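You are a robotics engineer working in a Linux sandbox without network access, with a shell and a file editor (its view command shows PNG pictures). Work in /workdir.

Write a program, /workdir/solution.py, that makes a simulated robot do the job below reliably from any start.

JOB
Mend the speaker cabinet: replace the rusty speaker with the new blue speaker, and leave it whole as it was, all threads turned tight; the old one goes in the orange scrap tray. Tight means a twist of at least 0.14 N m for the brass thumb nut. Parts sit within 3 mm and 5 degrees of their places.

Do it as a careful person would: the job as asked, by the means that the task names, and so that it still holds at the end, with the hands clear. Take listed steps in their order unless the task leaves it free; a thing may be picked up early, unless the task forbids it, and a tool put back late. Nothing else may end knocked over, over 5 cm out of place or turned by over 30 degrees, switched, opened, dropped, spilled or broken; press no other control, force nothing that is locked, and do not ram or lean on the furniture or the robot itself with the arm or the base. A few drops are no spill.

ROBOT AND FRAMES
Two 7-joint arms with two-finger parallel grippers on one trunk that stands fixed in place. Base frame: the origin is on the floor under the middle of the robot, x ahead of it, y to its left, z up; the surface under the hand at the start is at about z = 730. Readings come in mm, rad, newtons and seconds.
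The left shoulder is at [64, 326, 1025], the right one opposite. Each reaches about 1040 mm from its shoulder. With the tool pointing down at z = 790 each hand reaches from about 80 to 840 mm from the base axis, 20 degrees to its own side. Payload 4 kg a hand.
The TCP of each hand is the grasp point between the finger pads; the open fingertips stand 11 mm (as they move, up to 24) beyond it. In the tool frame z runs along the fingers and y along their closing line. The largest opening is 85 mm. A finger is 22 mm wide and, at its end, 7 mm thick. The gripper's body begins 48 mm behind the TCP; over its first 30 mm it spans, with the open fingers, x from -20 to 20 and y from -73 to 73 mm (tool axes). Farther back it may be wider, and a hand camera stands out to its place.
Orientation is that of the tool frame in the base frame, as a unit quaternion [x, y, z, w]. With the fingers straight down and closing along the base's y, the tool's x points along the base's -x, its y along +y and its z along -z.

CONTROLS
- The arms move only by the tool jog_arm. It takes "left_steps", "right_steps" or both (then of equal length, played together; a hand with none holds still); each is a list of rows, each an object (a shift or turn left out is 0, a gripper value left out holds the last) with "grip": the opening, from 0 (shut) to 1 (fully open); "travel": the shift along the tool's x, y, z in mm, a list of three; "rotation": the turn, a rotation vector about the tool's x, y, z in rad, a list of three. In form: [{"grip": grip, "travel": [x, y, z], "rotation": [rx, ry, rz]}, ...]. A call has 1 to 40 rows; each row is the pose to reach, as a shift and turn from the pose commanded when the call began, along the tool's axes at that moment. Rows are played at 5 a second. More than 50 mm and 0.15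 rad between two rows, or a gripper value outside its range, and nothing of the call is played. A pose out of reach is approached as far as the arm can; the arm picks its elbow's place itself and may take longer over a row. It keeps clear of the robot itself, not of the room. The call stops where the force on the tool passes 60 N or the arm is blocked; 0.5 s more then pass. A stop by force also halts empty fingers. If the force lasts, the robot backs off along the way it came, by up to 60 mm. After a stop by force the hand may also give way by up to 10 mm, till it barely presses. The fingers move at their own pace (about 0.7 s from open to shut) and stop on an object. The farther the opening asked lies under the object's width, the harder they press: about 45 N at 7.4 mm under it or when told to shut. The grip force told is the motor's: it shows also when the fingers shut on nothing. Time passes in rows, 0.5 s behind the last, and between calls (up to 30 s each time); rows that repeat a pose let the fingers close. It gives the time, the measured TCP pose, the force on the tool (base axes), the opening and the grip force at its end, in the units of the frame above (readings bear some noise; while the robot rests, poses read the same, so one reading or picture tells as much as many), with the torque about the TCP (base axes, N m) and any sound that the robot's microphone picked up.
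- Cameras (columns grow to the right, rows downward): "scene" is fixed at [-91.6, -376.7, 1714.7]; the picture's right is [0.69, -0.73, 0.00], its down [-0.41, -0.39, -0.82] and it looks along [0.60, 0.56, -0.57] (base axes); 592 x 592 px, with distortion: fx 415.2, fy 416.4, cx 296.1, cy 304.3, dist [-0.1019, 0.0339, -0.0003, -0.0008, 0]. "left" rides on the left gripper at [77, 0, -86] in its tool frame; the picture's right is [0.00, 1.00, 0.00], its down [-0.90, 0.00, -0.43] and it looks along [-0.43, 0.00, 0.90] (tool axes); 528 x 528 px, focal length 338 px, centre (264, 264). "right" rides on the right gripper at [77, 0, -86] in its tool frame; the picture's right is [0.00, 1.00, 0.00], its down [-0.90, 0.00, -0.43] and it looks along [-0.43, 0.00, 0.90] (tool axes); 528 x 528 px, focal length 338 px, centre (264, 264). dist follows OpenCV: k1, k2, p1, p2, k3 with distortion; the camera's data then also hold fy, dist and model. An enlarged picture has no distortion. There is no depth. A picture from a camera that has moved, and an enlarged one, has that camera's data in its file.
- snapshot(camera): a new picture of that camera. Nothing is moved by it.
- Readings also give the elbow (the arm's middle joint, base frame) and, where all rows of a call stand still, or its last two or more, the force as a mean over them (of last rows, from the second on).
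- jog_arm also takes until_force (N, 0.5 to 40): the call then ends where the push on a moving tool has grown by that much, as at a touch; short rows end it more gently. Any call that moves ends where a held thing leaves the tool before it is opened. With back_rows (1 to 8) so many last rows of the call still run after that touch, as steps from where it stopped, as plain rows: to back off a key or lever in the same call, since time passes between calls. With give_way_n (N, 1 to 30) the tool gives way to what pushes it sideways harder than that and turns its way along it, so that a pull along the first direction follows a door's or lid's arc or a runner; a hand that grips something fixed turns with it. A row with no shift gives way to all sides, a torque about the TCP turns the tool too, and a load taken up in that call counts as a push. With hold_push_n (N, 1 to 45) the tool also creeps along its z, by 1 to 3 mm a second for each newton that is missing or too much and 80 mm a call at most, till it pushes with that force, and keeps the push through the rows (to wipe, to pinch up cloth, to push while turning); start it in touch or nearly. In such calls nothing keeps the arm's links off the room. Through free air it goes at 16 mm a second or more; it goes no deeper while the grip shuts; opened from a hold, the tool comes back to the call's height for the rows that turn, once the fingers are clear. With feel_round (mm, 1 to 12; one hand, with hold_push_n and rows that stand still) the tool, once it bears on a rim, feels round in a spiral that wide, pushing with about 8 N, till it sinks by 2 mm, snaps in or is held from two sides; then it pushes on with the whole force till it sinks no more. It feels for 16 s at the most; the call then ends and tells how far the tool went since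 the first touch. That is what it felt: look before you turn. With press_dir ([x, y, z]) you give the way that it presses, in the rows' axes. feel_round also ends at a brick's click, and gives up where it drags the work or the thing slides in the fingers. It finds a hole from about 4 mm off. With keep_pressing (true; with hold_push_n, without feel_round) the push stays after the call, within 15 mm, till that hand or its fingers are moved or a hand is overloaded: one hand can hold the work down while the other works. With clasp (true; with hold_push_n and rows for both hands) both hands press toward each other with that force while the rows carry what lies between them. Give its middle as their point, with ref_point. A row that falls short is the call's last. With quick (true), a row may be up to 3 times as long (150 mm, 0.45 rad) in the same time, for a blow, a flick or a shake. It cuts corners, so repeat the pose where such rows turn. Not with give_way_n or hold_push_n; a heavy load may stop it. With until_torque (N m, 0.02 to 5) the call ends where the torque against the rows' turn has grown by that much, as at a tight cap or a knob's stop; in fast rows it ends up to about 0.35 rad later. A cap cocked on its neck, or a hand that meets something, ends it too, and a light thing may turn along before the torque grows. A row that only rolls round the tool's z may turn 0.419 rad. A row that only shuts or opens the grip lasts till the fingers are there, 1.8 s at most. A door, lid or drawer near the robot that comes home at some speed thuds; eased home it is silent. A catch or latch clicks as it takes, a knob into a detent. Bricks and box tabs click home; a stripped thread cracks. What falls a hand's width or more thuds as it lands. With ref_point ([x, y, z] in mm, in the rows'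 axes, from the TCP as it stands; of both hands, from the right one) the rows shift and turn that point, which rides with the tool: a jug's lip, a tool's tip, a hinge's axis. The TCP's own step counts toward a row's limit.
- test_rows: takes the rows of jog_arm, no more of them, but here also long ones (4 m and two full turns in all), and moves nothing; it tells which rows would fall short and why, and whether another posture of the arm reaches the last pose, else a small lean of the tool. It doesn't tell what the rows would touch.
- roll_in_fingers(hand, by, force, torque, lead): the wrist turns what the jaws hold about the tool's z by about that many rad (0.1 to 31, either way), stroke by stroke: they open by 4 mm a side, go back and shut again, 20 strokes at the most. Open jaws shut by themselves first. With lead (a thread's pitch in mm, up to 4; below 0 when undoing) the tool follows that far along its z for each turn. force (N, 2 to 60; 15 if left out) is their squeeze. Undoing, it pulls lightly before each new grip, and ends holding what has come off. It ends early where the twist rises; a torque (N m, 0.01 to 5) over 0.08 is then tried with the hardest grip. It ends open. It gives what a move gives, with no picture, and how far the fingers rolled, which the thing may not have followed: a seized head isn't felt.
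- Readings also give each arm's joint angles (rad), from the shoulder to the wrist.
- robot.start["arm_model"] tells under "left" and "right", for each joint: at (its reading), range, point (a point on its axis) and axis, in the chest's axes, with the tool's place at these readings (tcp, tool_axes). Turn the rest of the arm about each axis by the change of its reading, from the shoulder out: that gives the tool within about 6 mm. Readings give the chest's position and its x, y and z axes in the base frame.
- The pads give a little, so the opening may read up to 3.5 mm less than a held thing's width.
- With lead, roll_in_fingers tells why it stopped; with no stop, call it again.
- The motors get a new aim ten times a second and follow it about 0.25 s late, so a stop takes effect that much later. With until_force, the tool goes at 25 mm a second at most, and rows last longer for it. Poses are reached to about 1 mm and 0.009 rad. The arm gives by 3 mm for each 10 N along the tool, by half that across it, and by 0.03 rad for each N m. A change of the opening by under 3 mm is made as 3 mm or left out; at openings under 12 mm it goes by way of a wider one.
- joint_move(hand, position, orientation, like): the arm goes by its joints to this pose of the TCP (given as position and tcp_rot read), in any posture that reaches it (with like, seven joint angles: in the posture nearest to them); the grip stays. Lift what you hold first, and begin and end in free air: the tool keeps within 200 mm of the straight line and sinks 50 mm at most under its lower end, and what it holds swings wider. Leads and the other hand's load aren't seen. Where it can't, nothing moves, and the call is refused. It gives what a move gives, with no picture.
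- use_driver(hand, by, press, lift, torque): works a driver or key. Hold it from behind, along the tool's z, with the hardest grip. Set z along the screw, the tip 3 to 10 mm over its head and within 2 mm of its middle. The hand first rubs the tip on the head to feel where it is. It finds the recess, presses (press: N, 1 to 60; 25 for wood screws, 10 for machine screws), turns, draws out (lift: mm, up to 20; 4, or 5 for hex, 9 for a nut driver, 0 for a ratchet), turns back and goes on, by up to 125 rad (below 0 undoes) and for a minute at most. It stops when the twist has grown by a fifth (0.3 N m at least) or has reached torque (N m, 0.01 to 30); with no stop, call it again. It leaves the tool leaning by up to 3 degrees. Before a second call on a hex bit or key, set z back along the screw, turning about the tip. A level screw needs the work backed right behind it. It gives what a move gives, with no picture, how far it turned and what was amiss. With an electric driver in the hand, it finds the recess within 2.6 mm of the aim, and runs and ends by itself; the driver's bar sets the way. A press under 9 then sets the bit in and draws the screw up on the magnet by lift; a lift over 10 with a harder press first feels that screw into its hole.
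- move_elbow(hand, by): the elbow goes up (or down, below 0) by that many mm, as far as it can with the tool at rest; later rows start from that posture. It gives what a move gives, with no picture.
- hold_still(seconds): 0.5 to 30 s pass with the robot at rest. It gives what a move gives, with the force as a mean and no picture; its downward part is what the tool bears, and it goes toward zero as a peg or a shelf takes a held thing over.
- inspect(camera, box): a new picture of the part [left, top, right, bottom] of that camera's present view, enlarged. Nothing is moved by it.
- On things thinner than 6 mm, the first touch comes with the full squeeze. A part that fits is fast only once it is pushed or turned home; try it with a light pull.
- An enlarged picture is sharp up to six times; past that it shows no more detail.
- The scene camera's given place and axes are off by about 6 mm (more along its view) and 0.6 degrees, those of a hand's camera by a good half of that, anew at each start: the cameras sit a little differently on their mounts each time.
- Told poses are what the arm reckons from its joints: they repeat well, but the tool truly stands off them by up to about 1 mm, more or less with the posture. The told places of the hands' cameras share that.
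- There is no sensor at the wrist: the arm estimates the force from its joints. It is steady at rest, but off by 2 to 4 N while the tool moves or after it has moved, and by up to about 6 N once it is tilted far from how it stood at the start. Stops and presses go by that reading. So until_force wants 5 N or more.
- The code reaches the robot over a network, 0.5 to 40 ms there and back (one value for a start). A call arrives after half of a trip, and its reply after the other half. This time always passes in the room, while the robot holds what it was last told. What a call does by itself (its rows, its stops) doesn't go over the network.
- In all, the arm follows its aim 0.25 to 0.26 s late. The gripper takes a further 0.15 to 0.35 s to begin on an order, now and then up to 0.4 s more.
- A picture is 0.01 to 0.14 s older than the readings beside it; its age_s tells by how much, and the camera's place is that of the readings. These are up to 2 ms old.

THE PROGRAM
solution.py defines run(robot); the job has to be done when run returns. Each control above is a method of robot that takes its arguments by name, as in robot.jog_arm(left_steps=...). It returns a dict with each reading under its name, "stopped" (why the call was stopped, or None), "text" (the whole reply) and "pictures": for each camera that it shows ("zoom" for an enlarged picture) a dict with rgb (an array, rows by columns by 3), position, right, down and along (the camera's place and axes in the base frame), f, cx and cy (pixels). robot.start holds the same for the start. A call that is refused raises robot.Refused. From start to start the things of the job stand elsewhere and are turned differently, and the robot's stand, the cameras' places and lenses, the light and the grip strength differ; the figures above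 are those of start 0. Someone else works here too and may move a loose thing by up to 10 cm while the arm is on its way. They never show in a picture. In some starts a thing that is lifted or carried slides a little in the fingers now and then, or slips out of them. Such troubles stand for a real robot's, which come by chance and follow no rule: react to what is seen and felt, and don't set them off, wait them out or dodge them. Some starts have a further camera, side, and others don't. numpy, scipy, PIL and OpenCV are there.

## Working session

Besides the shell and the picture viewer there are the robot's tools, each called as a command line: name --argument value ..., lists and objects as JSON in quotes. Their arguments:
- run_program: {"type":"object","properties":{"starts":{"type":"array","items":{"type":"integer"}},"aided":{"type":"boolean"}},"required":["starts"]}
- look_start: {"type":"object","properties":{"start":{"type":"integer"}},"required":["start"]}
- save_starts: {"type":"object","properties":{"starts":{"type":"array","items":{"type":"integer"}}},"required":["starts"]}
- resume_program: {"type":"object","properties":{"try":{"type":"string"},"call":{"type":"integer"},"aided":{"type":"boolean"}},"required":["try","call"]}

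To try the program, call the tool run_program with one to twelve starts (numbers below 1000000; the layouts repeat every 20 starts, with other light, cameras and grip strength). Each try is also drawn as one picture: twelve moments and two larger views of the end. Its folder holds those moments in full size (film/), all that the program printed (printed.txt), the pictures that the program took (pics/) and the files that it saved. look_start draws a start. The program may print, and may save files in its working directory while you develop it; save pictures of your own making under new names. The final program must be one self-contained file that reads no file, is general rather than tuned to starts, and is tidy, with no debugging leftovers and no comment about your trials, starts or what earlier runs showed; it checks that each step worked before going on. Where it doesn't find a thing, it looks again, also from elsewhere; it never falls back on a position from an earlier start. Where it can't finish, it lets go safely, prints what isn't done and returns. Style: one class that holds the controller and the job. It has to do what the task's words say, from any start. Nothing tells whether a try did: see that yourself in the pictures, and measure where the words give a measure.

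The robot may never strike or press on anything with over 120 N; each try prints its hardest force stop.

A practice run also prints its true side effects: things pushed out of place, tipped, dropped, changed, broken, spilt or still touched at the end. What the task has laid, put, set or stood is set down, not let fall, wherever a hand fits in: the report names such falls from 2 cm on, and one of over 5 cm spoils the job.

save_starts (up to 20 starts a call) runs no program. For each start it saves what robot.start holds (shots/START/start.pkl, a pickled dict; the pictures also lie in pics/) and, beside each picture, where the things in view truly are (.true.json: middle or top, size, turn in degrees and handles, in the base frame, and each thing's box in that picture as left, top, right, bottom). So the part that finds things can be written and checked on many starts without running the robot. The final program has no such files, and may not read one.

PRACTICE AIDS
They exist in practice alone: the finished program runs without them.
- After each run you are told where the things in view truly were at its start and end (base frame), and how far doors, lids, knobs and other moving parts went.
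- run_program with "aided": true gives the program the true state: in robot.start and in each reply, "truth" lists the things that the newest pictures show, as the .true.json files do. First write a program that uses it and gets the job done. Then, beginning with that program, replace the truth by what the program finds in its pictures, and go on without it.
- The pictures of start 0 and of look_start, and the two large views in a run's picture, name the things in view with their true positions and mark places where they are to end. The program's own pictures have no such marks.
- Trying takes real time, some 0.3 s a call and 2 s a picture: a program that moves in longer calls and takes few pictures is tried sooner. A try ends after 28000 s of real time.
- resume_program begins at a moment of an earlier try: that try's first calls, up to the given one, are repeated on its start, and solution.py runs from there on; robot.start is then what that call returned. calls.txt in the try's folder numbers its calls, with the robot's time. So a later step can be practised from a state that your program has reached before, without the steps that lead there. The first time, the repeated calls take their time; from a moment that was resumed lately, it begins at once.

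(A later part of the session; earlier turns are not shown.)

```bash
                self.move((self.aim[0] + 22 * way - 3 * UP, tool), stride=3, until_force=15)
                self.move(raised(self.aim, 35))
                nut.pose = point + 12 * way, nut.pose[1]
                return
        raise RuntimeError(f"{nut.name} lies out of the fingers' reach")

    def on_stud(self, nut):
        return lean_of(nut.pose[1]) < 12 and norm((self.in_cabinet(nut.pose[0]) - nut.stud)[:2]) < 5

    def turning_hold(self, point, roll, tilt):
        """The tool on a nut on its stud, with the wrist rolled from its middle."""
        return self.nut_hold((point, LEVEL), self.bearing(point) + roll, tilt, 7 - 0.15 * tilt)

    def turning_range(self, nut):
        """The least tilt with which the arm can work a nut on its stud, and how far it can swing either way."""
        point = self.at_cabinet(*nut.stud + (SEAT + THREAD) * UP)[0]
        for tilt in (0, 15, 25):
            rolls = [roll for roll in range(45, ROLL + 1, 5) if self.reaches(self.turning_hold(point, roll, tilt))]
            if rolls:
                return tilt, max(rolls)
        raise LookupError(f"the stud of {nut.name} is out of reach")

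    def stroke(self, nut, sense, grip=13):
        """Turn a nut by one swing of the wrist: off its stud for sense 1 and, pushing lightly, on for -1."""
        tilt, roll = self.turning_range(nut)
        self.move(self.turning_hold(nut.pose[0], -sense * roll, tilt))
        self.grip(grip)
        nut.pose = raised(nut.pose, max(sense * LEAD * roll / 180, SEAT - self.in_cabinet(nut.pose[0])[2]))
        self.move(self.turning_hold(nut.pose[0] + min(sense, 0) * UP, sense * roll, tilt))

    def unscrew(self, nut):
        """Turn a nut until a light pull takes it off its stud."""
        tilt, roll = self.turning_range(nut)
        hold = self.turning_hold(nut.pose[0], -roll, tilt)
        nut.pose, nut.tight = (nut.pose[0], LEVEL), False
        self.grip(32)
        self.travel(raised(hold, 22))
        self.descend(hold)
        grip = 0
        while self.in_cabinet(nut.pose[0])[2] < SEAT + THREAD + 3:
            self.stroke(nut, 1, grip)
            if self.in_cabinet(nut.pose[0])[2] > SEAT + THREAD - 0.4:
                hold, height = self.aim, self.pose()[0][2]
                self.move(raised(hold, 5), stride=2)
                if self.pose()[0][2] > height + 3:
                    nut.pose = raised(nut.pose, self.pose()[0][2] - height)
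                    self.lift(nut)
                    return
                self.move(hold)
            self.grip(29)
            grip = 13
        raise RuntimeError(f"{nut.name} does not come off")

    def thread(self, nut):
        """Put the held nut on its stud, and let go of it."""
        stud = self.thing("the stud", self.stud_outline, radius=12, level=10, match=0.35)
        stud.pose = self.at_cabinet(*nut.stud)
        tool = facing(self.bearing(stud.pose[0]) + 40 * (self.passes % 3 - 1), self.turning_range(nut)[0])
        rotation = spin(yaw_of(tool @ nut.grasp[1]))
        self.travel(raised(self.tool_for((stud.pose[0], rotation)), SEAT + THREAD + 35))
        self.refine(stud, (0, 1), (2.5, 1.5, 1, 0.6))
        place = raised((stud.pose[0], rotation), SEAT + THREAD)
        self.insert(place, STUD - FLANGE - THREAD)
        self.release(0)
        nut.pose = place

    def tighten(self, nut):
        """Run a nut down its stud and turn it tight.

        The last turn is rolled about the tool's own axis. Where the tool has to lean, that is
        only done for a short way at a time.
        """
        tilt, roll = self.turning_range(nut)
        strokes = round(5.6 * 180 / roll)
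        for _ in range(8):
            for _ in range(strokes):
                self.stroke(nut, -1)
                self.grip(29)
            holds = [self.turning_hold(nut.pose[0], 0, lean) for lean in range(tilt + 1)]
            self.move(next(hold for hold in holds if self.reaches(hold)))
            reply = self.call("roll_in_fingers", hand=self.hand, by=0.5 if tilt else 6, force=20, torque=TIGHT, lead=LEAD)
            self.aim = self.pose()
            self.grip(29)
            if "torque asked for" in reply["text"]:
                nut.tight = True
                self.move(raised(self.aim, 35))
                return
            strokes = 1
        raise RuntimeError(f"{nut.name} does not get tight")

    # ------------------------------------------------------------ speakers

    def use_nearer_hand(self, *things):
        self.use(min(HANDS, key=lambda hand: max(norm(thing.pose[0] - self.shoulders[hand]) for thing in things)))

    @staticmethod
    def magnet_hold(point, azimuth, tilt):
        """The tool on a speaker's magnet, with the fingertips 15 mm below its top."""
        tool = facing(azimuth, tilt)
        return point + (33 - 10 * tool[2, 2] + 11 * tool[2, 0]) * UP - 10 * tool[:, 2], tool

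    def take_speaker(self, speaker, goal):
        """Pick a speaker up so that the arm can set it down square to a goal; returns its pose there."""
        point, rotation = speaker.pose
        twists = wrap(yaw_of(goal[1]) - yaw_of(rotation), 90) + np.array([0, 90, -90])
        for tilt in (0, 15, 25, 35, 45):
            options = []
            for twist, azimuth in product(twists, self.azimuths(point, 0)):
                holds = self.magnet_hold(point, azimuth, tilt), self.magnet_hold(goal[0], azimuth + twist, tilt)
                if all(self.reaches(raised(hold, 70)) for hold in holds) and self.fits(holds[0], 80, 3, speaker):
                    rolls = [abs(self.coordinates(hold)[3] - self.bearing(hold[0])) for hold in holds]
                    options.append((max(rolls), holds[0], twist))
            if options:
                _, hold, twist = min(options, key=lambda option: option[0])
                self.take(speaker, hold, 80)
                return goal[0], spin(yaw_of(rotation) + twist)
        raise RuntimeError(f"{speaker.name} is out of reach")

    # ----------------------------------------------------------- the steps
    # Each returns True when it finds its work done.

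    def find_cabinet(self):
        self.use("left")
        self.locate(self.panel, np.array([660, 130, self.table + RIM - TABLE], float), self.calibrate)
        self.cabinet.pose = self.rusty.pose = raised(self.panel.pose, -RIM)
        self.table = self.cabinet.pose[0][2] + TABLE
        for nut in self.nuts:
            nut.pose = self.at_cabinet(*nut.stud + SEAT * UP)
        return True

    def find_parts(self):
        self.use("right")
        if not self.calibrate(self.panel, self.panel.pose[0]):
            return False
        for thing in (self.blue, self.tray):
            self.locate(thing, self.at_cabinet(0, -280, BOARD)[0])
        return True

    def take_panel(self):
        self.take(self.panel, compose(self.panel.pose, (26 * UP, facing(90, 0))), 38)

    def open_cabinet(self):
        self.use("left")
        self.locate(self.panel)
        if self.in_cabinet(self.panel.pose[0])[2] < 10:
            return True
        self.take_panel()
        self.put_down(self.tool_for(self.at_cabinet(-126, 290, BOARD - self.panel.bottom)))
        return False

    def remove_nut(self, nut):
        self.locate(nut)
        if lean_of(nut.pose[1]) < 12 and self.in_cabinet(nut.pose[0])[1] > 150:
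            return True
        if self.on_stud(nut):
            self.unscrew(nut)
            self.park_nut(self.turning_range(nut)[0])
        else:
            self.retrieve(nut)
        return False

    def scrap_speaker(self):
        self.use_nearer_hand(self.cabinet, self.tray)
        self.locate(self.tray)
        self.locate(self.rusty)
        point, rotation = compose(invert(self.tray.pose), self.rusty.pose)
        if norm(point[:2]) < 30 and point[2] < 8 and lean_of(rotation) < 4:
            return True
        place = self.take_speaker(self.rusty, raised(self.tray.pose, 4))
        self.travel(raised(self.tool_for(place), 40))
        place = compose(invert(self.tray.pose), place)
        if not self.refine(self.tray, FLAT, (5, 3, 2)):
            raise RuntimeError("the scrap tray is no longer where it was")
        self.check_load()
        goal = self.tool_for(compose(self.tray.pose, place))
        self.move(raised(goal, 32))
        self.lower(goal)
        self.release()
        return False

    def fit_speaker(self):
        self.use_nearer_hand(self.cabinet, self.blue)
        self.locate(self.blue)
        x, y, z = self.in_cabinet(self.blue.pose[0])
        if np.hypot(x, y) < 4 and z < 1.5 and lean_of(self.blue.pose[1]) < 1.5:
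            return True
        if np.hypot(x, y) > 100 and not self.register(self.baffle_outline):
            raise RuntimeError("the studs do not show")
        place = self.take_speaker(self.blue, self.cabinet.pose)
        self.travel(raised(self.tool_for(place), STUD + 14))
        self.insert(place, STUD)
        self.press(8)
        self.release()
        return False

    def refit_nut(self, nut):
        self.use("left")
        self.locate(nut)
        if self.on_stud(nut):
            if nut.tight and self.in_cabinet(nut.pose[0])[2] < SEAT + 1.3:
                return True
            self.unscrew(nut)
        else:
            azimuths = self.azimuths(nut.pose[0], self.bearing(nut.pose[0]) + 40 * (self.passes % 3 - 1))
            facings = list(product(azimuths, [self.turning_range(nut)[0]]))
            grasp = lean_of(nut.pose[1]) < 6 and self.nut_grasp(nut, nut.pose, facings)
            if not grasp:
                self.retrieve(nut)
                return False
            self.take(nut, *grasp)
        self.thread(nut)
        self.tighten(nut)
        return False

    def close_cabinet(self):
        self.locate(self.panel)
        x, y, z = self.in_cabinet(self.panel.pose[0])
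        if "snap" in self.sounds and np.hypot(x, y) < 4 and z < RIM + 1.5:
            return True
        self.take_panel()
        self.sounds, place = "", self.at_cabinet(0, 0, RIM + 1)
        self.travel(raised(self.tool_for(place), 22))
        self.insert(place, -self.panel.bottom)
        for force in (15, 25, 35, 44):
            if "snap" not in self.sounds:
                self.press(force)
        self.release()
        return False

    # ------------------------------------------------------------- the job

    def finish(self, step):
        """Repeat a step until it finds its work done; tells whether it did."""
        for self.passes in range(14):
            try:
                if step():
                    return True
            except (RuntimeError, LookupError, self.robot.Refused) as setback:
                print(f"Setback: {setback}.")
                try:
                    self.recover()
                except (RuntimeError, self.robot.Refused) as hitch:
                    print(f"While going clear: {hitch}.")
                if isinstance(setback, LookupError):
                    break
        return False

    def steps(self):
        return [("find the cabinet", self.find_cabinet),
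                ("find the new speaker and the tray", self.find_parts),
                ("take the back panel off", self.open_cabinet),
                *((f"take {nut.name} off", partial(self.remove_nut, nut)) for nut in self.nuts),
                ("put the rusty speaker in the tray", self.scrap_speaker),
                ("set the new speaker on the studs", self.fit_speaker),
                *((f"turn {nut.name} on tight", partial(self.refit_nut, nut)) for nut in reversed(self.nuts)),
                ("see all nuts in their seats", partial(self.register, self.fixings_outline)),
                ("snap the back panel on", self.close_cabinet)]

    def mend(self):
        steps = self.steps()
        while steps and self.finish(steps[0][1]):
            steps.pop(0)
        self.finish(lambda: self.retreat() or True)
        print("Not done: " + "; ".join(what for what, _ in steps) + "." if steps else "The cabinet is mended.")


def run(robot):
    SpeakerSwap(robot).mend()
EOF
cat > wrap.py <<'EOF'


# ======================= development wrapper =======================
import pickle, time, traceback, base64, zlib
np.set_printoptions(precision=1, suppress=True, linewidth=250)
class Stop(Exception): pass
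class Dev(SpeakerSwap):
    def __init__(s, robot):
        s.n = 0; s.f = open('log.txt', 'w'); s.meta = {}; s.stepno = 0; s.marks = {}
        if RESUME:
            d = pickle.loads(zlib.decompress(base64.b64decode(RESUME)))
            real = dict(robot.start); robot.start.update(d['start']); super().__init__(robot); s.state = dict(d['state']); s.state.update(real)
            for k, v in d['attrs'].items(): setattr(s, k, v)
            for t, v in zip(s.things, d['things']): vars(t).update(v)
            s.stepno = d['stepno']; s.start0 = d['start']
        else:
            super().__init__(robot)
            s.start0 = {k: v for k, v in robot.start.items() if k != 'truth'}
            s.start0['pictures'] = {h: dict(robot.start['pictures'][h], rgb=np.zeros((528, 1, 3), np.uint8)) for h in HANDS}
    def log(s, *a): print(*a, file=s.f); s.f.flush()
    def say(s, *a): s.log('##', *a); print('%.0f' % s.state['t'], *a)
    def call(s, control, **kw):
        try: o = super().call(control, **kw)
        except s.robot.Refused as e:
            s.log('REFUSED', control, e); raise
        s.n += 1; h = s.hand
        if control == 'hold_still': return o
        if control == 'inspect':
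            s.meta[s.n] = dict(hand=h, pose=s.pose(), width=s.width(), mount=s.mounts[h].copy(), truth=o.get('truth'), things={t.name: t.pose for t in s.things}); s.truth = o.get('truth')
            return o
        c = s.coordinates(s.pose()); rows = kw.get(h + '_steps', [])
        s.log('%4d %6.1f %s %-4s%2d' % (s.n, o['t'], h[0], control[:4], len(rows)), s.pose()[0], c[3:], 'F', np.array(s.state[h + '_ft_force']), 'w', s.width(), 'q', np.array(s.state[h + '_joint angles'])[[2, 3, 5, 6]],
              {k: v for k, v in kw.items() if k in ('until_force', 'hold_push_n', 'feel_round')} or '',
              [l[:170] for l in o['text'].split('\n') if not l.startswith(('left_', 'right_', 'chest', 'head', 't:', 'left joints', 'right joints', 'stops so far'))] or '')
        return o
    def view_from(s, picture, hand):
        v = super().view_from(picture, hand); v.n = s.n; return v
    def fit(s, views, outline, pose, free, *a, **k):
        p, q = super().fit(views, outline, pose, free, *a, **k)
        s.fits_ = getattr(s, 'fits_', []) + ['%.2f' % q]; s.last = (p, q, [v.n for v in views]); return p, q
    def report(s, what, thing, ok):
        p = thing.pose if ok else s.last[0] if hasattr(s, 'last') else None
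        s.log('   >', what, thing.name, ok, *((p[0], 'yaw %.1f lean %.1f head %.0f' % (yaw_of(p[1]), lean_of(p[1]), azimuth_of(p[1][:, 2])), s.last[2]) if p else ()), ' '.join(getattr(s, 'fits_', []))); s.fits_ = []
    def measure(s, thing, around):
        ok = super().measure(thing, around); s.report('measure', thing, ok); return ok
    def refine(s, thing, *a):
        ok = super().refine(thing, *a); s.report('refine', thing, ok); return ok
    def calibrate(s, thing, around):
        ok = super().calibrate(thing, around); s.report('calibrate', thing, ok); s.log('   mount', s.mounts[s.hand] * [1, 1, 1, 573, 573, 573]); return ok
    def register(s, o):
        ok = super().register(o); s.report('register', s.cabinet, ok); return ok
    def search(s, view, thing, around, reach):
        t = time.time(); m = super().search(view, thing, around, reach); out = []
        for sc, (p, R) in m:
            if len(out) < (4 if reach > 50 else 1) and all(norm(p - o[1]) > 16 for o in out): out.append((sc, p, lean_of(R)))
        s.log('   search', thing.name, view.n, '%.1fs' % (time.time() - t), *('%.2f %s l%.0f' % o for o in out)); return m
    def lower(s, goal):
        r = super().lower(goal); s.log('   short %.1f' % r, (s.pose()[0] - goal[0])[:2]); return r
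    def recover(s):
        s.log(traceback.format_exc()[-700:]); super().recover()
    def steps(s): return super().steps()[s.stepno:LAST]
    def finish(s, step):
        s.marks[s.stepno] = dict(call=s.n, stepno=s.stepno, start=s.start0, state={k: v for k, v in s.state.items() if k not in ('pictures', 'truth')},
            attrs={k: getattr(s, k) for k in ('hand', 'aim', 'table', 'sounds')} | {'mounts': {h: m.copy() for h, m in s.mounts.items()}},
            things=[{k: v for k, v in vars(t).items() if k in ('pose', 'grasp', 'taken_at', 'doubted', 'tight')} for t in s.things])
        s.log('==== step', s.stepno, 'call', s.n); ok = super().finish(step); s.stepno += 1; return ok
#HOOKS
def run(robot):
    d = Job(robot)
    try: d.mend()
    except Stop: pass
    finally:
        print('t', d.state['t']); pickle.dump(dict(meta=d.meta, marks=d.marks), open('meta.pkl', 'wb'))
EOF
cat > build.py <<'EOF'
"build.py [final] [last=N] [hooks=file] [resume=run:step]"
import sys,pickle,zlib,base64
D='/workdir/dev/'; o=dict((a.split('=')+[1])[:2] for a in sys.argv[1:])
s=''.join(open(D+f).read() for f in ('p0_head.py','p1_see.py','p2_move.py','p3_job.py'))
if 'final' not in o:
    res=''
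    if 'resume' in o:
        run,step=o['resume'].split(':'); m=pickle.load(open(f'/workdir/runs/{run}/meta.pkl','rb'))['marks'][int(step)]
        res=base64.b64encode(zlib.compress(pickle.dumps(m))).decode(); print('resume at call',m['call'])
    hooks=open(D+o['hooks']).read() if 'hooks' in o else 'Job = Dev\n'
    s+=open(D+'wrap.py').read().replace('#HOOKS',hooks)+f"LAST={o.get('last',99)}\nRESUME={res!r}\n"
compile(s,'solution.py','exec'); open('/workdir/solution.py','w').write(s); print(len(s.split('\n')),'lines')
EOF
python3 build.py last=3 && python3 -m pyflakes /workdir/solution.py 2>/dev/null | head; cat > /tmp/t.py <<'EOF'
import pickle,sys
sys.path.insert(0,'/workdir')
import os; os.chdir('/tmp')
import solution as S, types
r=types.SimpleNamespace(start=pickle.load(open('/workdir/shots/0/start.pkl','rb')))
j=S.Job(r); print(j.shoulders); print(S.facing(0,90)[:,2], S.facing(40,90)[:,2])
EOF
python3 /tmp/t.py
```

```text
1226 lines
{'left': array([  60. ,  329.9, 1024.9]), 'right': array([  60. , -330.1, 1024.9])}
[ 1. -0. -0.] [ 0.8  0.6 -0. ]
```

```bash
cd /workdir/dev && wc -l p0_head.py p1_see.py p2_move.py p3_job.py wrap.py build.py && cat p0_head.py p1_see.py
```

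```text
  187 p0_head.py
  341 p1_see.py
  273 p2_move.py
  348 p3_job.py
   73 wrap.py
   12 build.py
 1234 total
"""Mend the speaker cabinet: swap the rusty speaker for the blue one.

Lengths are in mm and angles in degrees, in the robot's base frame. A pose is a
pair (point, rotation matrix). Things are found by matching their outlines in
the pictures of the hand cameras. Every step of the job begins with a look and
is repeated until that look shows it done. A setback is a RuntimeError.
"""
from functools import partial
from itertools import product
from types import SimpleNamespace

import cv2
import numpy as np
from numpy.lib.stride_tricks import sliding_window_view
from numpy.linalg import norm
from scipy.spatial.transform import Rotation

UP = np.array([0.0, 0.0, 1.0])
LEVEL = np.eye(3)

# The robot. Each hand is given with the side of the trunk that it is on.
HANDS = {"left": 1, "right": -1}
OPEN = 85
PAD = 16.5                  # from the TCP to where the pads take a nut's head
WRIST = 309.5               # from the TCP back to the wrist
REACH = (330, 720)          # of the wrist from the shoulder
ROLL = 145                  # of the wrist, to either side
CAMERA = np.array([77, 0, -86])
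SIGHT = np.array([-0.43, 0, 0.903])

# The cabinet. Its origin is the middle of its floor, where the speaker sits.
TABLE, BOARD, FLANGE, STUD, SEAT, RIM = -28, -16, 4, 16, 16, 59
STUDS = 49.0 * np.array([(-1, 1, 0), (1, -1, 0), (1, 1, 0), (-1, -1, 0)])
LEAD = 0.8                  # of the thread, for each turn
THREAD = 4.7                # how far a nut runs from its start to its seat
TIGHT = 0.3                 # N m

# Colour weights that fall across an edge, along its outward normal.
LIGHT = np.ones(3) / 3
BLUE = np.array([-1.0, 0.0, 1.0])
ORANGE = np.array([1.0, -0.5, -0.5])

# Which of x, y, z and the turns about them a fit may change.
FLAT, UPRIGHT, FREE = (0, 1, 5), (0, 1, 2, 5), (0, 1, 2, 3, 4, 5)


def turn(vector):
    """The rotation matrix of a rotation vector in radians."""
    return Rotation.from_rotvec(vector).as_matrix()


def spin(angle):
    """A turn about the upright axis."""
    return turn(np.radians(angle) * UP)


def facing(azimuth, tilt, sway=0):
    """The tool's axes: fingers down, the camera toward azimuth and the fingertips tilted that way."""
    return Rotation.from_euler("ZYX", [azimuth, -tilt, sway + 180], degrees=True).as_matrix()


def wrap(angle, period=360):
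    return (angle + period / 2) % period - period / 2


def yaw_of(rotation):
    return np.degrees(np.arctan2(rotation[1, 0] - rotation[0, 1], rotation[0, 0] + rotation[1, 1]))


def lean_of(rotation):
    return np.degrees(np.arccos(np.clip(rotation[2, 2], -1, 1)))


def azimuth_of(vector):
    return np.degrees(np.arctan2(vector[1], vector[0]))


def compose(frame, pose):
    """A pose given in a frame, as seen from outside of it."""
    return frame[0] + frame[1] @ pose[0], frame[1] @ pose[1]


def invert(pose):
    return -pose[0] @ pose[1], pose[1].T


def raised(pose, height):
    return pose[0] + height * UP, pose[1]


def lattice(*axes):
    return np.array(list(product(*axes)), float)


def circle(radius, z=0, x=0, y=0, count=40):
    """Points of a level circle, with their outward normals and tangents."""
    angles = np.arange(count) * 2 * np.pi / count
    out = np.c_[np.cos(angles), np.sin(angles), np.zeros(count)]
    return np.stack([out * radius + [x, y, z], out, np.cross(out, UP)], 1)


def rectangle(half_x, half_y, z=0, x=0, y=0, corner=1.5, step=5):
    """The same for the straight sides of a level rectangle."""
    edge = []
    for out, half, length in ((LEVEL[0], half_x, half_y), (LEVEL[1], half_y, half_x)):
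        along = np.cross(out, UP)
        places = np.linspace(corner - length, length - corner, max(2, int(2 * length / step)))
        edge += [(side * half * out + s * along + [x, y, z], side * out, along) for s in places for side in (1, -1)]
    return np.array(edge)


def flanks(eye, radius, heights, x=0, y=0):
    """The same for the two sides of an upright cylinder seen from eye."""
    offset = eye[:2] - [x, y]
    spread = np.degrees(np.arccos(radius / max(norm(offset), radius)))
    outs = [spin(azimuth_of(offset) + side * spread)[:, 0] for side in (1, -1)]
    return np.array([(radius * out + [x, y, z], out, UP) for out in outs for z in heights])


def block(half_x, half_y, top, x=0, y=0, corner=0):
    """A solid that reaches up to a level top."""
    return x, y, half_x, half_y, corner, top


def disc(radius, top, x=0, y=0):
    return block(radius, radius, top, x, y, radius)


def walls(half_x, half_y, top, thickness):
    half = thickness / 2
    return ([block(half, half_y, top, x=side * (half_x - half)) for side in (1, -1)]
            + [block(half_x, half, top, y=side * (half_y - half)) for side in (1, -1)])


class SpeakerSwap:
    """The controller and the job."""

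    def __init__(self, robot):
        start = robot.start
        self.robot, self.state, self.sounds = robot, dict(start), ""
        self.hand = self.aim = self.load = None
        self.table, self.passes = 730, 0
        self.mounts = {hand: np.zeros(6) for hand in HANDS}
        self.first_views = {hand: self.view_from(start["pictures"][hand], hand) for hand in HANDS}
        self.shoulders = {hand: np.array(start["arm_model"][hand]["point"][0]) * [1, 1, 0] + start["chest position"]
                          for hand in HANDS}

        self.cabinet = self.thing(
            "the cabinet", self.baffle_outline, radius=90,
            solids=[block(165, 425, BOARD, -35), block(112, 125, 0), block(11, 60, 45, -121),
                    *walls(111, 125, RIM, 11.5), *(disc(2.5, STUD, x, y) for x, y, _ in STUDS),
                    *(block(17, 19, 0, x, y) for x, y in product((108, -108), (120, -120)))])
        self.tray = self.thing(
            "the scrap tray", self.tray_outline, radius=125, level=27, cell=2.5, match=0.4,
            solids=[block(77, 87, 4), *walls(77, 87, 28, 4)],
            colour=lambda r, g, b: (g < 0.68 * r) & (b < 0.6 * g),
            stances=[(0, spin(yaw)) for yaw in range(-90, 90, 4)])
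        speaker = partial(
            self.thing, outline=self.speaker_outline, radius=95, level=14, weight=3.5,
            solids=[block(62, 62, FLANGE, corner=14), disc(48, 11), disc(42, 18), disc(35, 24), disc(27.5, 48)],
            stances=[(0, spin(yaw)) for yaw in range(0, 90, 5)])
        self.rusty = speaker("the rusty speaker", colour=lambda r, g, b: g < 0.8 * r)
        self.blue = speaker("the new speaker", colour=lambda r, g, b: b > 1.4 * r)
        self.panel = self.thing(
            "the back panel", self.panel_outline, radius=125, bottom=-14, weight=2,
            solids=[block(65, 125, 0), block(9, 43, 16)],
            colour=lambda r, g, b: (g < 0.9 * r) & (g < 120),
            stances=[(rise, spin(yaw)) for rise in (14, RIM - TABLE) for yaw in range(-90, 90, 3)])
        self.nuts = [self.thing(
            f"nut {number}", self.nut_outline, radius=20, cell=1, bottom=-12, match=0.45, solids=[disc(12, 12)],
            colour=lambda r, g, b: 0.1 * (r > b) + 0.9 * ((b < 0.4 * g) & (g > 0.58 * r)),
            stances=[(12, LEVEL), (12, facing(0, 0))] + [(10, facing(yaw, 90)) for yaw in range(0, 360, 20)],
            stud=stud, tight=False) for number, stud in enumerate(STUDS, 1)]
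        self.things = [self.cabinet, self.tray, self.rusty, self.blue, self.panel, *self.nuts]

    @staticmethod
    def thing(name, outline, solids=(), level=0, cell=2, bottom=0, weight=0, match=0.55, **traits):
        """The record of a thing.

        Its outline lies within radius, about level above its origin. It is searched for in
        steps of cell, in each of its stances (rise, rotation), and counts as seen where the
        share match of its outline shows. While it is held, grasp is its pose in the tool.
        """
        return SimpleNamespace(name=name, outline=outline, solids=np.array(solids, float), level=level, cell=cell,
                               bottom=bottom, weight=weight, match=match, pose=None, grasp=None, taken_at=None,
                               doubted=False, **traits)

    # ------------------------------------------------------------ outlines
    # Each gives a list of (edge, colour) in the thing's own frame, as seen from
    # eye. With colour None any change of colour counts as the edge.

    SLOTS = np.vstack([rectangle(2.5, 25, 0, x, y) for x in (-50, -39, -28, 28, 39, 50) for y in (-70, 70)])
    SPOKES = np.array([[[32 + 13 * f, 8.1 * side, 22.2 - 10 * f], [0, side, 0], [13, 0, -10]] @ spin(angle).T
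                       for angle in range(0, 360, 45) for side in (1, -1) for f in np.linspace(0, 1, 4)])
    HOLES = np.vstack([circle(3.2, FLANGE, x, y, 12) for x, y, _ in STUDS])
    SQUARE = rectangle(62, 62, FLANGE, corner=16)
    BRIM = rectangle(77.5, 87.5, 27, corner=16)
    RING = circle(1, count=32)

    def panel_outline(self, eye):
        """The vent slots; the origin is the middle of the plate's top."""
        return [(self.SLOTS, BLUE)]

    def tray_outline(self, eye):
        """The rim; the origin is under the middle of the floor."""
        return [(self.BRIM, ORANGE)]

    def speaker_outline(self, eye):
        """Flange, holes, spokes and label; the origin is under the flange."""
        def faces(edge):
            return ((eye - edge[:, 0]) * edge[:, 1]).sum(1) > 0

        def unhidden(edge):
            points = edge[:, 0]
            clear = np.ones(len(edge), bool)
            for z, radius in ((20, 42), (32, 29), (48, 29)):
                crossing = points + (eye - points) * ((z - points[:, 2:]) / (eye[2] - points[:, 2:]))
                clear &= (points[:, 2] > z - 9) | (norm(crossing[:, :2], axis=1) > radius)
            return edge[clear]

        flange = self.SQUARE.copy()
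        flange[faces(flange), 0, 2] = 0
        return [(unhidden(np.vstack([flange, self.HOLES[faces(self.HOLES)]])), None),
                (np.vstack([unhidden(self.SPOKES), circle(21.15, 48)]), LIGHT)]

    def stud_edge(self, eye, x=0, y=0):
        tip = circle(2, STUD, x, y, 24)
        behind = tip[:, 1, :2] @ (eye[:2] - [x, y]) < -0.3 * norm(eye[:2] - [x, y])
        return np.vstack([flanks(eye, 2.5, np.linspace(6, 14, 6), x, y), tip[behind]])

    def stud_outline(self, eye):
        """One stud in front of the blue flange; the origin is its foot."""
        return [(self.stud_edge(eye), -BLUE)]

    def baffle_outline(self, eye):
        """The bare opening and its studs; the origin is the opening's middle."""
        return [(circle(51.8), -LIGHT), (np.vstack([self.stud_edge(eye, x, y) for x, y, _ in STUDS]), BLUE)]

    def nut_outline(self, eye):
        """Contour and bore; the origin is the nut's middle, z points to its head."""
        parts, facing, aside = [], self.RING[:, 1] @ eye > 10, norm(eye[:2])
        for radius, z, cap in ((9.45, 12, 1), (9.9, 1, -1), (6.2, -11.9, -1)):
            rim = self.RING[facing != (cap * (eye[2] - z) > 0)]
            rim[:, 0] = radius * rim[:, 0] + z * UP
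            rim[:, 1] += cap * UP
            parts.append(rim)
        if aside > 40:
            parts += [flanks(eye, 10, np.linspace(2, 10, 5)), flanks(eye, 6.2, np.linspace(-10.5, -1.5, 5))]
        edge = np.vstack(parts)
        sight = eye - edge[:, 0]
        line = edge[:, :1] + np.arange(-24, 25, 1.5)[:, None] * (sight / norm(sight, axis=1)[:, None])[:, None]
        inside = (norm(line[..., :2], axis=2) < np.where(line[..., 2] > 1.2, 9.2, 5.5)) & (abs(line[..., 2]) < 11.7)
        outline = [(edge[~inside.any(1)], None)]
        if abs(eye[2]) > 0.3 * aside:
            outline.append((circle(2.77, np.copysign(12, eye[2]), count=20), -LIGHT))
        return outline

    def fixings_outline(self, eye):
        """All four nuts in their seats; the origin is the cabinet's."""
        return [(edge + [seat, 0 * UP, 0 * UP], colour)
                for seat in STUDS + SEAT * UP for edge, colour in self.nut_outline(eye - seat)]

    # -------------------------------------------------------------- seeing

    def view_from(self, picture, hand):
        tcp, tool = self.pose(hand)
        axes = Rotation.from_matrix(np.c_[picture["right"], picture["down"], picture["along"]]).as_matrix()
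        return SimpleNamespace(hand=hand, rgb=cv2.GaussianBlur(np.float32(picture["rgb"]), (0, 0), 0.7),
                               focal=picture["f"], centre=np.array([picture["cx"], picture["cy"]]) - 0.5,
                               eye=np.array(picture["position"]), axes=axes, tcp=tcp, tool=tool, width=self.width(hand))

    def picture(self, point, radius):
        """An enlarged view of what lies within radius of a point, taken at rest."""
        self.call("hold_still", seconds=0.5)
        first = self.first_views[self.hand]
        point = compose(compose((first.tcp, first.tool), invert(self.pose())), (point, LEVEL))[0]
        size = len(first.rgb)
        half = int(np.clip(first.focal * radius / norm(point - first.eye), size / 12, size / 2))
        column, row = (int(value) for value in np.clip(self.project(first, point), half, size - half))
        reply = self.call("inspect", camera=self.hand, box=[column - half, row - half, column + half, row + half])
        return self.view_from(reply["pictures"]["zoom"], self.hand)

    def camera(self, view, mount=None):
        """Place and axes of the camera of a view, corrected for how it sits on its mount."""
        mount = self.mounts[view.hand] if mount is None else mount
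        return view.eye + view.axes @ mount[:3], view.axes @ turn(mount[3:])

    def project(self, view, points, mount=None):
        eye, axes = self.camera(view, mount)
        local = (points - eye) @ axes
        return view.centre + view.focal * local[..., :2] / np.maximum(local[..., 2:], 1)

    def visible(self, view, points):
        """Which points lie inside the picture and are not behind the fingers."""
        pixels = self.project(view, points)
        seen = ((pixels > 3) & (pixels < len(view.rgb) - 4)).all(-1)
        eye = (self.camera(view)[0] - view.tcp) @ view.tool
        sight = (points - view.tcp) @ view.tool - eye
        tip = self.fingertip(view.width)
        for x in (13, 4, -4, -13):
            share = (x - eye[0]) / np.minimum(sight[..., 0], -1e-6)
            y = abs(eye[1] + share * sight[..., 1]) - view.width / 2
            z = eye[2] + share * sight[..., 2]
            seen &= (share > 1.05) | (z > tip + 4) | ((y < -2.5) & (z > -42)) | (y > 15 + 0.8 * (tip - z))
        return seen

    @staticmethod
    def fingertip(width):
        """How far the fingertips stand beyond the TCP at an opening."""
        return 24 - 13 * (width / OPEN) ** 2.5

    @staticmethod
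    def sample(image, pixels):
        pixels = pixels.astype(np.float32)
        return cv2.remap(image, pixels[..., 0], pixels[..., 1], cv2.INTER_LINEAR, borderMode=cv2.BORDER_REPLICATE)

    def trace(self, view, edge, colour, span):
        """Look across an edge, span to either side, for where the picture shows it.

        Returns the pixels, the edge's normals in mm per pixel and where an edge was found.
        """
        pixels = self.project(view, edge[:, 0])
        out, along = (self.project(view, edge[:, 0] + 0.05 * edge[:, k]) - pixels for k in (1, 2))
        along /= norm(along, axis=1)[:, None] + 1e-12
        across = along[:, ::-1] * [1, -1]
        across *= np.sign((across * out).sum(1))[:, None]
        scale = (edge[:, 0] - view.eye) @ view.axes[:, 2] / view.focal
        reach = max(2.5, span / np.median(scale))
        step = max(0.5, reach / 24)
        offsets = np.arange(-np.ceil(reach / step) - 2, np.ceil(reach / step) + 3) * step
        line = pixels[:, None] + offsets[:, None] * across[:, None]
        rgb = sum(self.sample(view.rgb, line + k * along[:, None]) for k in (-1, 0, 1)) / 3
        change = rgb[:, :-4] + rgb[:, 1:-3] - rgb[:, 3:-1] - rgb[:, 4:]
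        fall = norm(change, axis=2) if colour is None else change @ colour
        offsets = offsets[2:-2]
        best = np.clip(np.argmax(fall * (1 - 0.4 * (offsets / reach) ** 2), 1), 1, len(offsets) - 2)
        before, peak, after = (fall[np.arange(len(fall)), best + k] for k in (-1, 0, 1))
        shift = offsets[best] + step * np.clip((before - after) / np.minimum(2 * (before + after) - 4 * peak, -1e-6), -1, 1)
        return pixels + shift[:, None] * across, across * scale[:, None], (peak >= np.maximum(before, after)) & (peak > 5)

    def fit(self, views, outline, pose, free, spans=(2.5, 1.5, 1, 0.7), calibrate=False):
        """Refine a pose until the outline lies on the edges in the views.

        Returns the pose and the share of the outline that matches. With calibrate,
        the camera's seat on its mount is refined along with it.
        """
        (point, rotation), hand = pose, self.hand
        free = list(free) + list(range(6, 12)) * calibrate
        nudge = np.repeat([1e-2, 1e-4] * 2, 3)
        prior = np.diag(np.repeat([0.1, 10, 0.3, 100], 3)[free] ** 2)
        for span in spans:
            found, shown, whole = [], 0, 0
            for view in views:
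                for edge, colour in outline((self.camera(view)[0] - point) @ rotation):
                    placed = edge @ rotation.T
                    placed[:, 0] += point
                    seen = self.visible(view, placed[:, 0])
                    shown, whole = shown + seen.sum(), whole + len(edge)
                    if seen.any():
                        pixels, normals, good = self.trace(view, placed[seen], colour, span)
                        found.append((view, placed[seen][good, 0] - point, pixels[good], normals[good]))
            if shown < 0.2 * whole or not shown:
                return pose, 0.0

            def misfit(x):
                mount, turned = self.mounts[hand] + x[6:], turn(x[3:6])
                return np.concatenate([((self.project(v, point + x[:3] + arms @ turned.T, mount) - at) * n).sum(1)
                                       for v, arms, at, n in found])

            x = np.zeros(12)
            errors = misfit(x)
            slopes = np.stack([(misfit(np.diag(nudge)[k]) - errors) / nudge[k] for k in free], 1)
            for width in (0.5, 0.5, 0.35, 0.25, 0.25, 0.25):
                weighted = slopes.T / (1 + (errors / (span * width)) ** 2) ** 2
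                x[free] -= np.linalg.solve(weighted @ slopes + prior, weighted @ errors + prior @ x[free])
                errors = misfit(x)
            point, rotation = point + x[:3], turn(x[3:6]) @ rotation
            self.mounts[hand] = self.mounts[hand] + x[6:]
        return (point, rotation), (abs(errors) < 0.7 * span).sum() / shown

    def search(self, view, thing, around, reach):
        """Poses within reach of a point at which the view shows a thing's outline, best first.

        The view is mapped onto a level plane. Tile by tile, the outline of each way that
        the thing may stand is slid over the directions of the edges in that map.
        """
        eye, cell, level = self.camera(view)[0], thing.cell, around[2] + thing.level
        slack = min(15, int(np.ceil(reach / cell)))
        tile = 2 * slack + 1
        rings = int(np.ceil((reach / cell - slack) / tile - 1e-6))
        half = rings * tile + slack + int(thing.radius / cell)
        grid = around * [1, 1, 0] + level * UP + np.moveaxis(np.mgrid[-half:half + 1, -half:half + 1, :1] * cell, 0, -1)[:, :, 0]
        blur = max(0.3, 0.45 * cell * view.focal / norm(around - eye))
        flat = self.sample(cv2.GaussianBlur(view.rgb, (0, 0), blur), self.project(view, grid))
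        seen = self.visible(view, grid)
        dx, dy = (cv2.Sobel(np.sqrt(flat + 8), -1, k, 1 - k, scale=1 / 8) for k in (0, 1))
        field = ((dx + 1j * dy) ** 2).sum(2) / ((dx * dx + dy * dy).sum(2) + 0.04) * seen
        field = cv2.GaussianBlur(np.dstack([field.real, field.imag]), (0, 0), 0.7) @ np.array([1, 1j])
        windows = sliding_window_view(field.astype(np.complex64), (tile, tile))
        colour = cv2.blur(np.float32(thing.colour(*np.moveaxis(flat + 4, -1, 0)) * seen),
                          (int(0.7 * thing.radius / cell),) * 2)

        def onto_map(points, z):
            return eye + (points - eye) * ((z - eye[2]) / np.minimum(points[..., 2:] - eye[2], -1))

        matches = []
        for i, j in product(half + tile * np.arange(-rings, rings + 1), repeat=2):
            bonus = 0.2 * colour[i - slack:i + slack + 1, j - slack:j + slack + 1]
            if bonus.max() < 0.01:
                continue
            support = self.support(thing, grid[i, j])
            for rise, rotation in thing.stances:
                height = support + rise + thing.level
                point = onto_map(grid[i, j], height) - thing.level * UP
                edge = np.vstack([e for e, _ in thing.outline((eye - point) @ rotation)]) @ rotation.T
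                places = onto_map(point + edge[:, 0], level)
                along = (onto_map(point + edge[:, 0] + 0.05 * edge[:, 2], level) - places)[:, :2] @ [1, 1j]
                cells = np.clip(np.rint((places - grid[slack, slack])[:, :2] / cell).astype(int), 0, len(windows) - 1)
                normals = -np.conj(along / (abs(along) + 1e-12)).astype(np.complex64) ** 2
                score = np.tensordot(normals, windows[cells[:, 0], cells[:, 1]], 1).real / len(edge) + bonus
                a, b = np.unravel_index(score.argmax(), score.shape)
                point = onto_map(grid[i + a - slack, j + b - slack], height) - thing.level * UP
                matches.append((score[a, b], (point, rotation)))
        return sorted(matches, key=lambda match: -match[0])

    # ------------------------------------------------------------- finding

    def views(self, point, radius, sights):
        """Views of a place, one for each (distance, least tilt), from free sides that lie far apart."""
        target, eyes = point.copy(), []
        target[2] = max(point[2], self.ground(point, self.obstacles()))
        self.grip(OPEN)
        for distance, least in sights:
            present, options = self.coordinates(self.aim)[3], []
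            for azimuth, tilt in product(self.bearing(point) + np.arange(-140, 141, 20), range(least, 50, 10)):
                tool = facing(azimuth, tilt)
                eye = target - distance * tool @ SIGHT
                apart = min((norm(eye - other) for other in eyes), default=0)
                options.append((1.5 * tilt + 0.1 * abs(azimuth - present) - apart, eye, (eye - tool @ CAMERA, tool)))
            for _, eye, pose in sorted(options, key=lambda option: option[0]):
                line = np.linspace(target, eye, 50)[2:]
                if self.fits(raised(pose, -12), OPEN, 10) and (line[:, 2] > self.ground(line, self.obstacles(), 6)).all():
                    eyes.append(eye)
                    self.travel(pose)
                    yield self.picture(point, radius)
                    break

    def sightings(self, thing, around, sights):
        """Close views of a place, each with the poses of a thing that match it best."""
        views = self.views(around + thing.level * UP, thing.radius + 15, sights)
        found = [(view, self.search(view, thing, around, 15 * thing.cell)[:2]) for view in views]
        return [(view, [pose for _, pose in matches]) for view, matches in found if matches]

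    def calibrate(self, thing, around):
        """Learn how the camera sits on its mount from all sides of a thing; tells whether it is there."""
        self.mounts[self.hand] = np.zeros(6)
        found = self.sightings(thing, around, ((250, 25), (200, 0), (190, 0), (160, 0), (190, 0), (220, 0), (180, 25)))
        if len(found) < 4:
            return False
        views = [view for view, _ in found]
        points = [self.fit([view], thing.outline, poses[0], UPRIGHT)[0][0] for view, poses in found]
        pose = thing.pose or (np.mean(points, 0), found[0][1][0][1])
        self.mounts[self.hand][:3] = np.median([(pose[0] - point) @ view.axes for view, point in zip(views, points)], 0)
        pose, share = self.fit(views, thing.outline, pose, () if thing.pose else UPRIGHT, (4, 3, 2, 1, 1), True)
        if share > thing.match:
            thing.pose = pose
        else:
            self.mounts[self.hand] = np.zeros(6)
        return share > thing.match

    def measure(self, thing, around):
        """Look closely at a place from two sides; tells whether a thing is there, and notes its pose."""
        found = self.sightings(thing, around, [(155 + thing.radius / 2, 0)] * 2)
        if len(found) < 2:
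            return False
        weight, moment = 0.02 * LEVEL, 0.02 * around
        for view, poses in found:
            ray = poses[0][0] - self.camera(view)[0]
            across = LEVEL - np.outer(ray, ray) / (ray @ ray)
            weight, moment = weight + across, moment + across @ poses[0][0]
        crossing = np.linalg.solve(weight, moment)
        views = [view for view, _ in found]
        fits = [self.fit(views, thing.outline, (point, rotation), FREE, (3, 2, 1.2, 0.8))
                for _, poses in found for own, rotation in poses for point in (own, crossing)]
        pose, share = max(fits, key=lambda fit: fit[1])
        seen = share > thing.match and all(norm(pose[0] - other.pose[0]) > 12 for other in self.nuts
                                           if other.pose and other is not thing)
        if seen:
            thing.pose = pose
        return seen

    def refine(self, thing, free=FLAT, spans=(3, 2, 1.2, 0.8)):
        """Correct a thing's pose from where the hand is; tells whether it shows there."""
        view = self.picture(thing.pose[0] + thing.level * UP, thing.radius + 8)
        pose, share = self.fit([view], thing.outline, thing.pose, free, spans)
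        if share > thing.match:
            thing.pose = pose
        return share > thing.match

    def locate(self, thing, hint=None, confirm=None):
        """Find a thing: where it was last, then ever farther round that place or the hint."""
        confirm = confirm or self.measure
        if thing.pose:
            hint = thing.pose[0]
            if confirm(thing, hint):
                return
        middle = self.cabinet.pose[0] if self.cabinet.pose else hint
        areas = sorted(middle + lattice((0, -200, 200), range(-400, 401, 200), [0]), key=lambda area: norm(area - hint))
        for area in [hint, *areas]:
            tried = [nut.pose[0] for nut in self.nuts if nut.pose and nut is not thing]
            for view in self.views(area, 400, ((210 + thing.radius, 25), (210 + thing.radius, 5))):
                chances = 2
                for score, (point, _) in self.search(view, thing, area, 135):
                    if score > 0.48 and chances and all(norm((point - other)[:2]) > 16 for other in tried):
                        if confirm(thing, point):
                            return
                        tried.append(point)
                        chances -= 1
        raise LookupError(f"{thing.name} is nowhere to be seen")

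    def register(self, outline):
        """Measure where the cabinet stands by an outline inside it; tells whether that shows."""
        views = list(self.views(self.cabinet.pose[0], self.cabinet.radius, [(200, 0)] * 2))
        pose, share = self.fit(views, outline, self.cabinet.pose, FLAT, (3, 2, 1.2, 0.8))
        if share > 0.45:
            self.cabinet.pose = pose
        return share > 0.45
```

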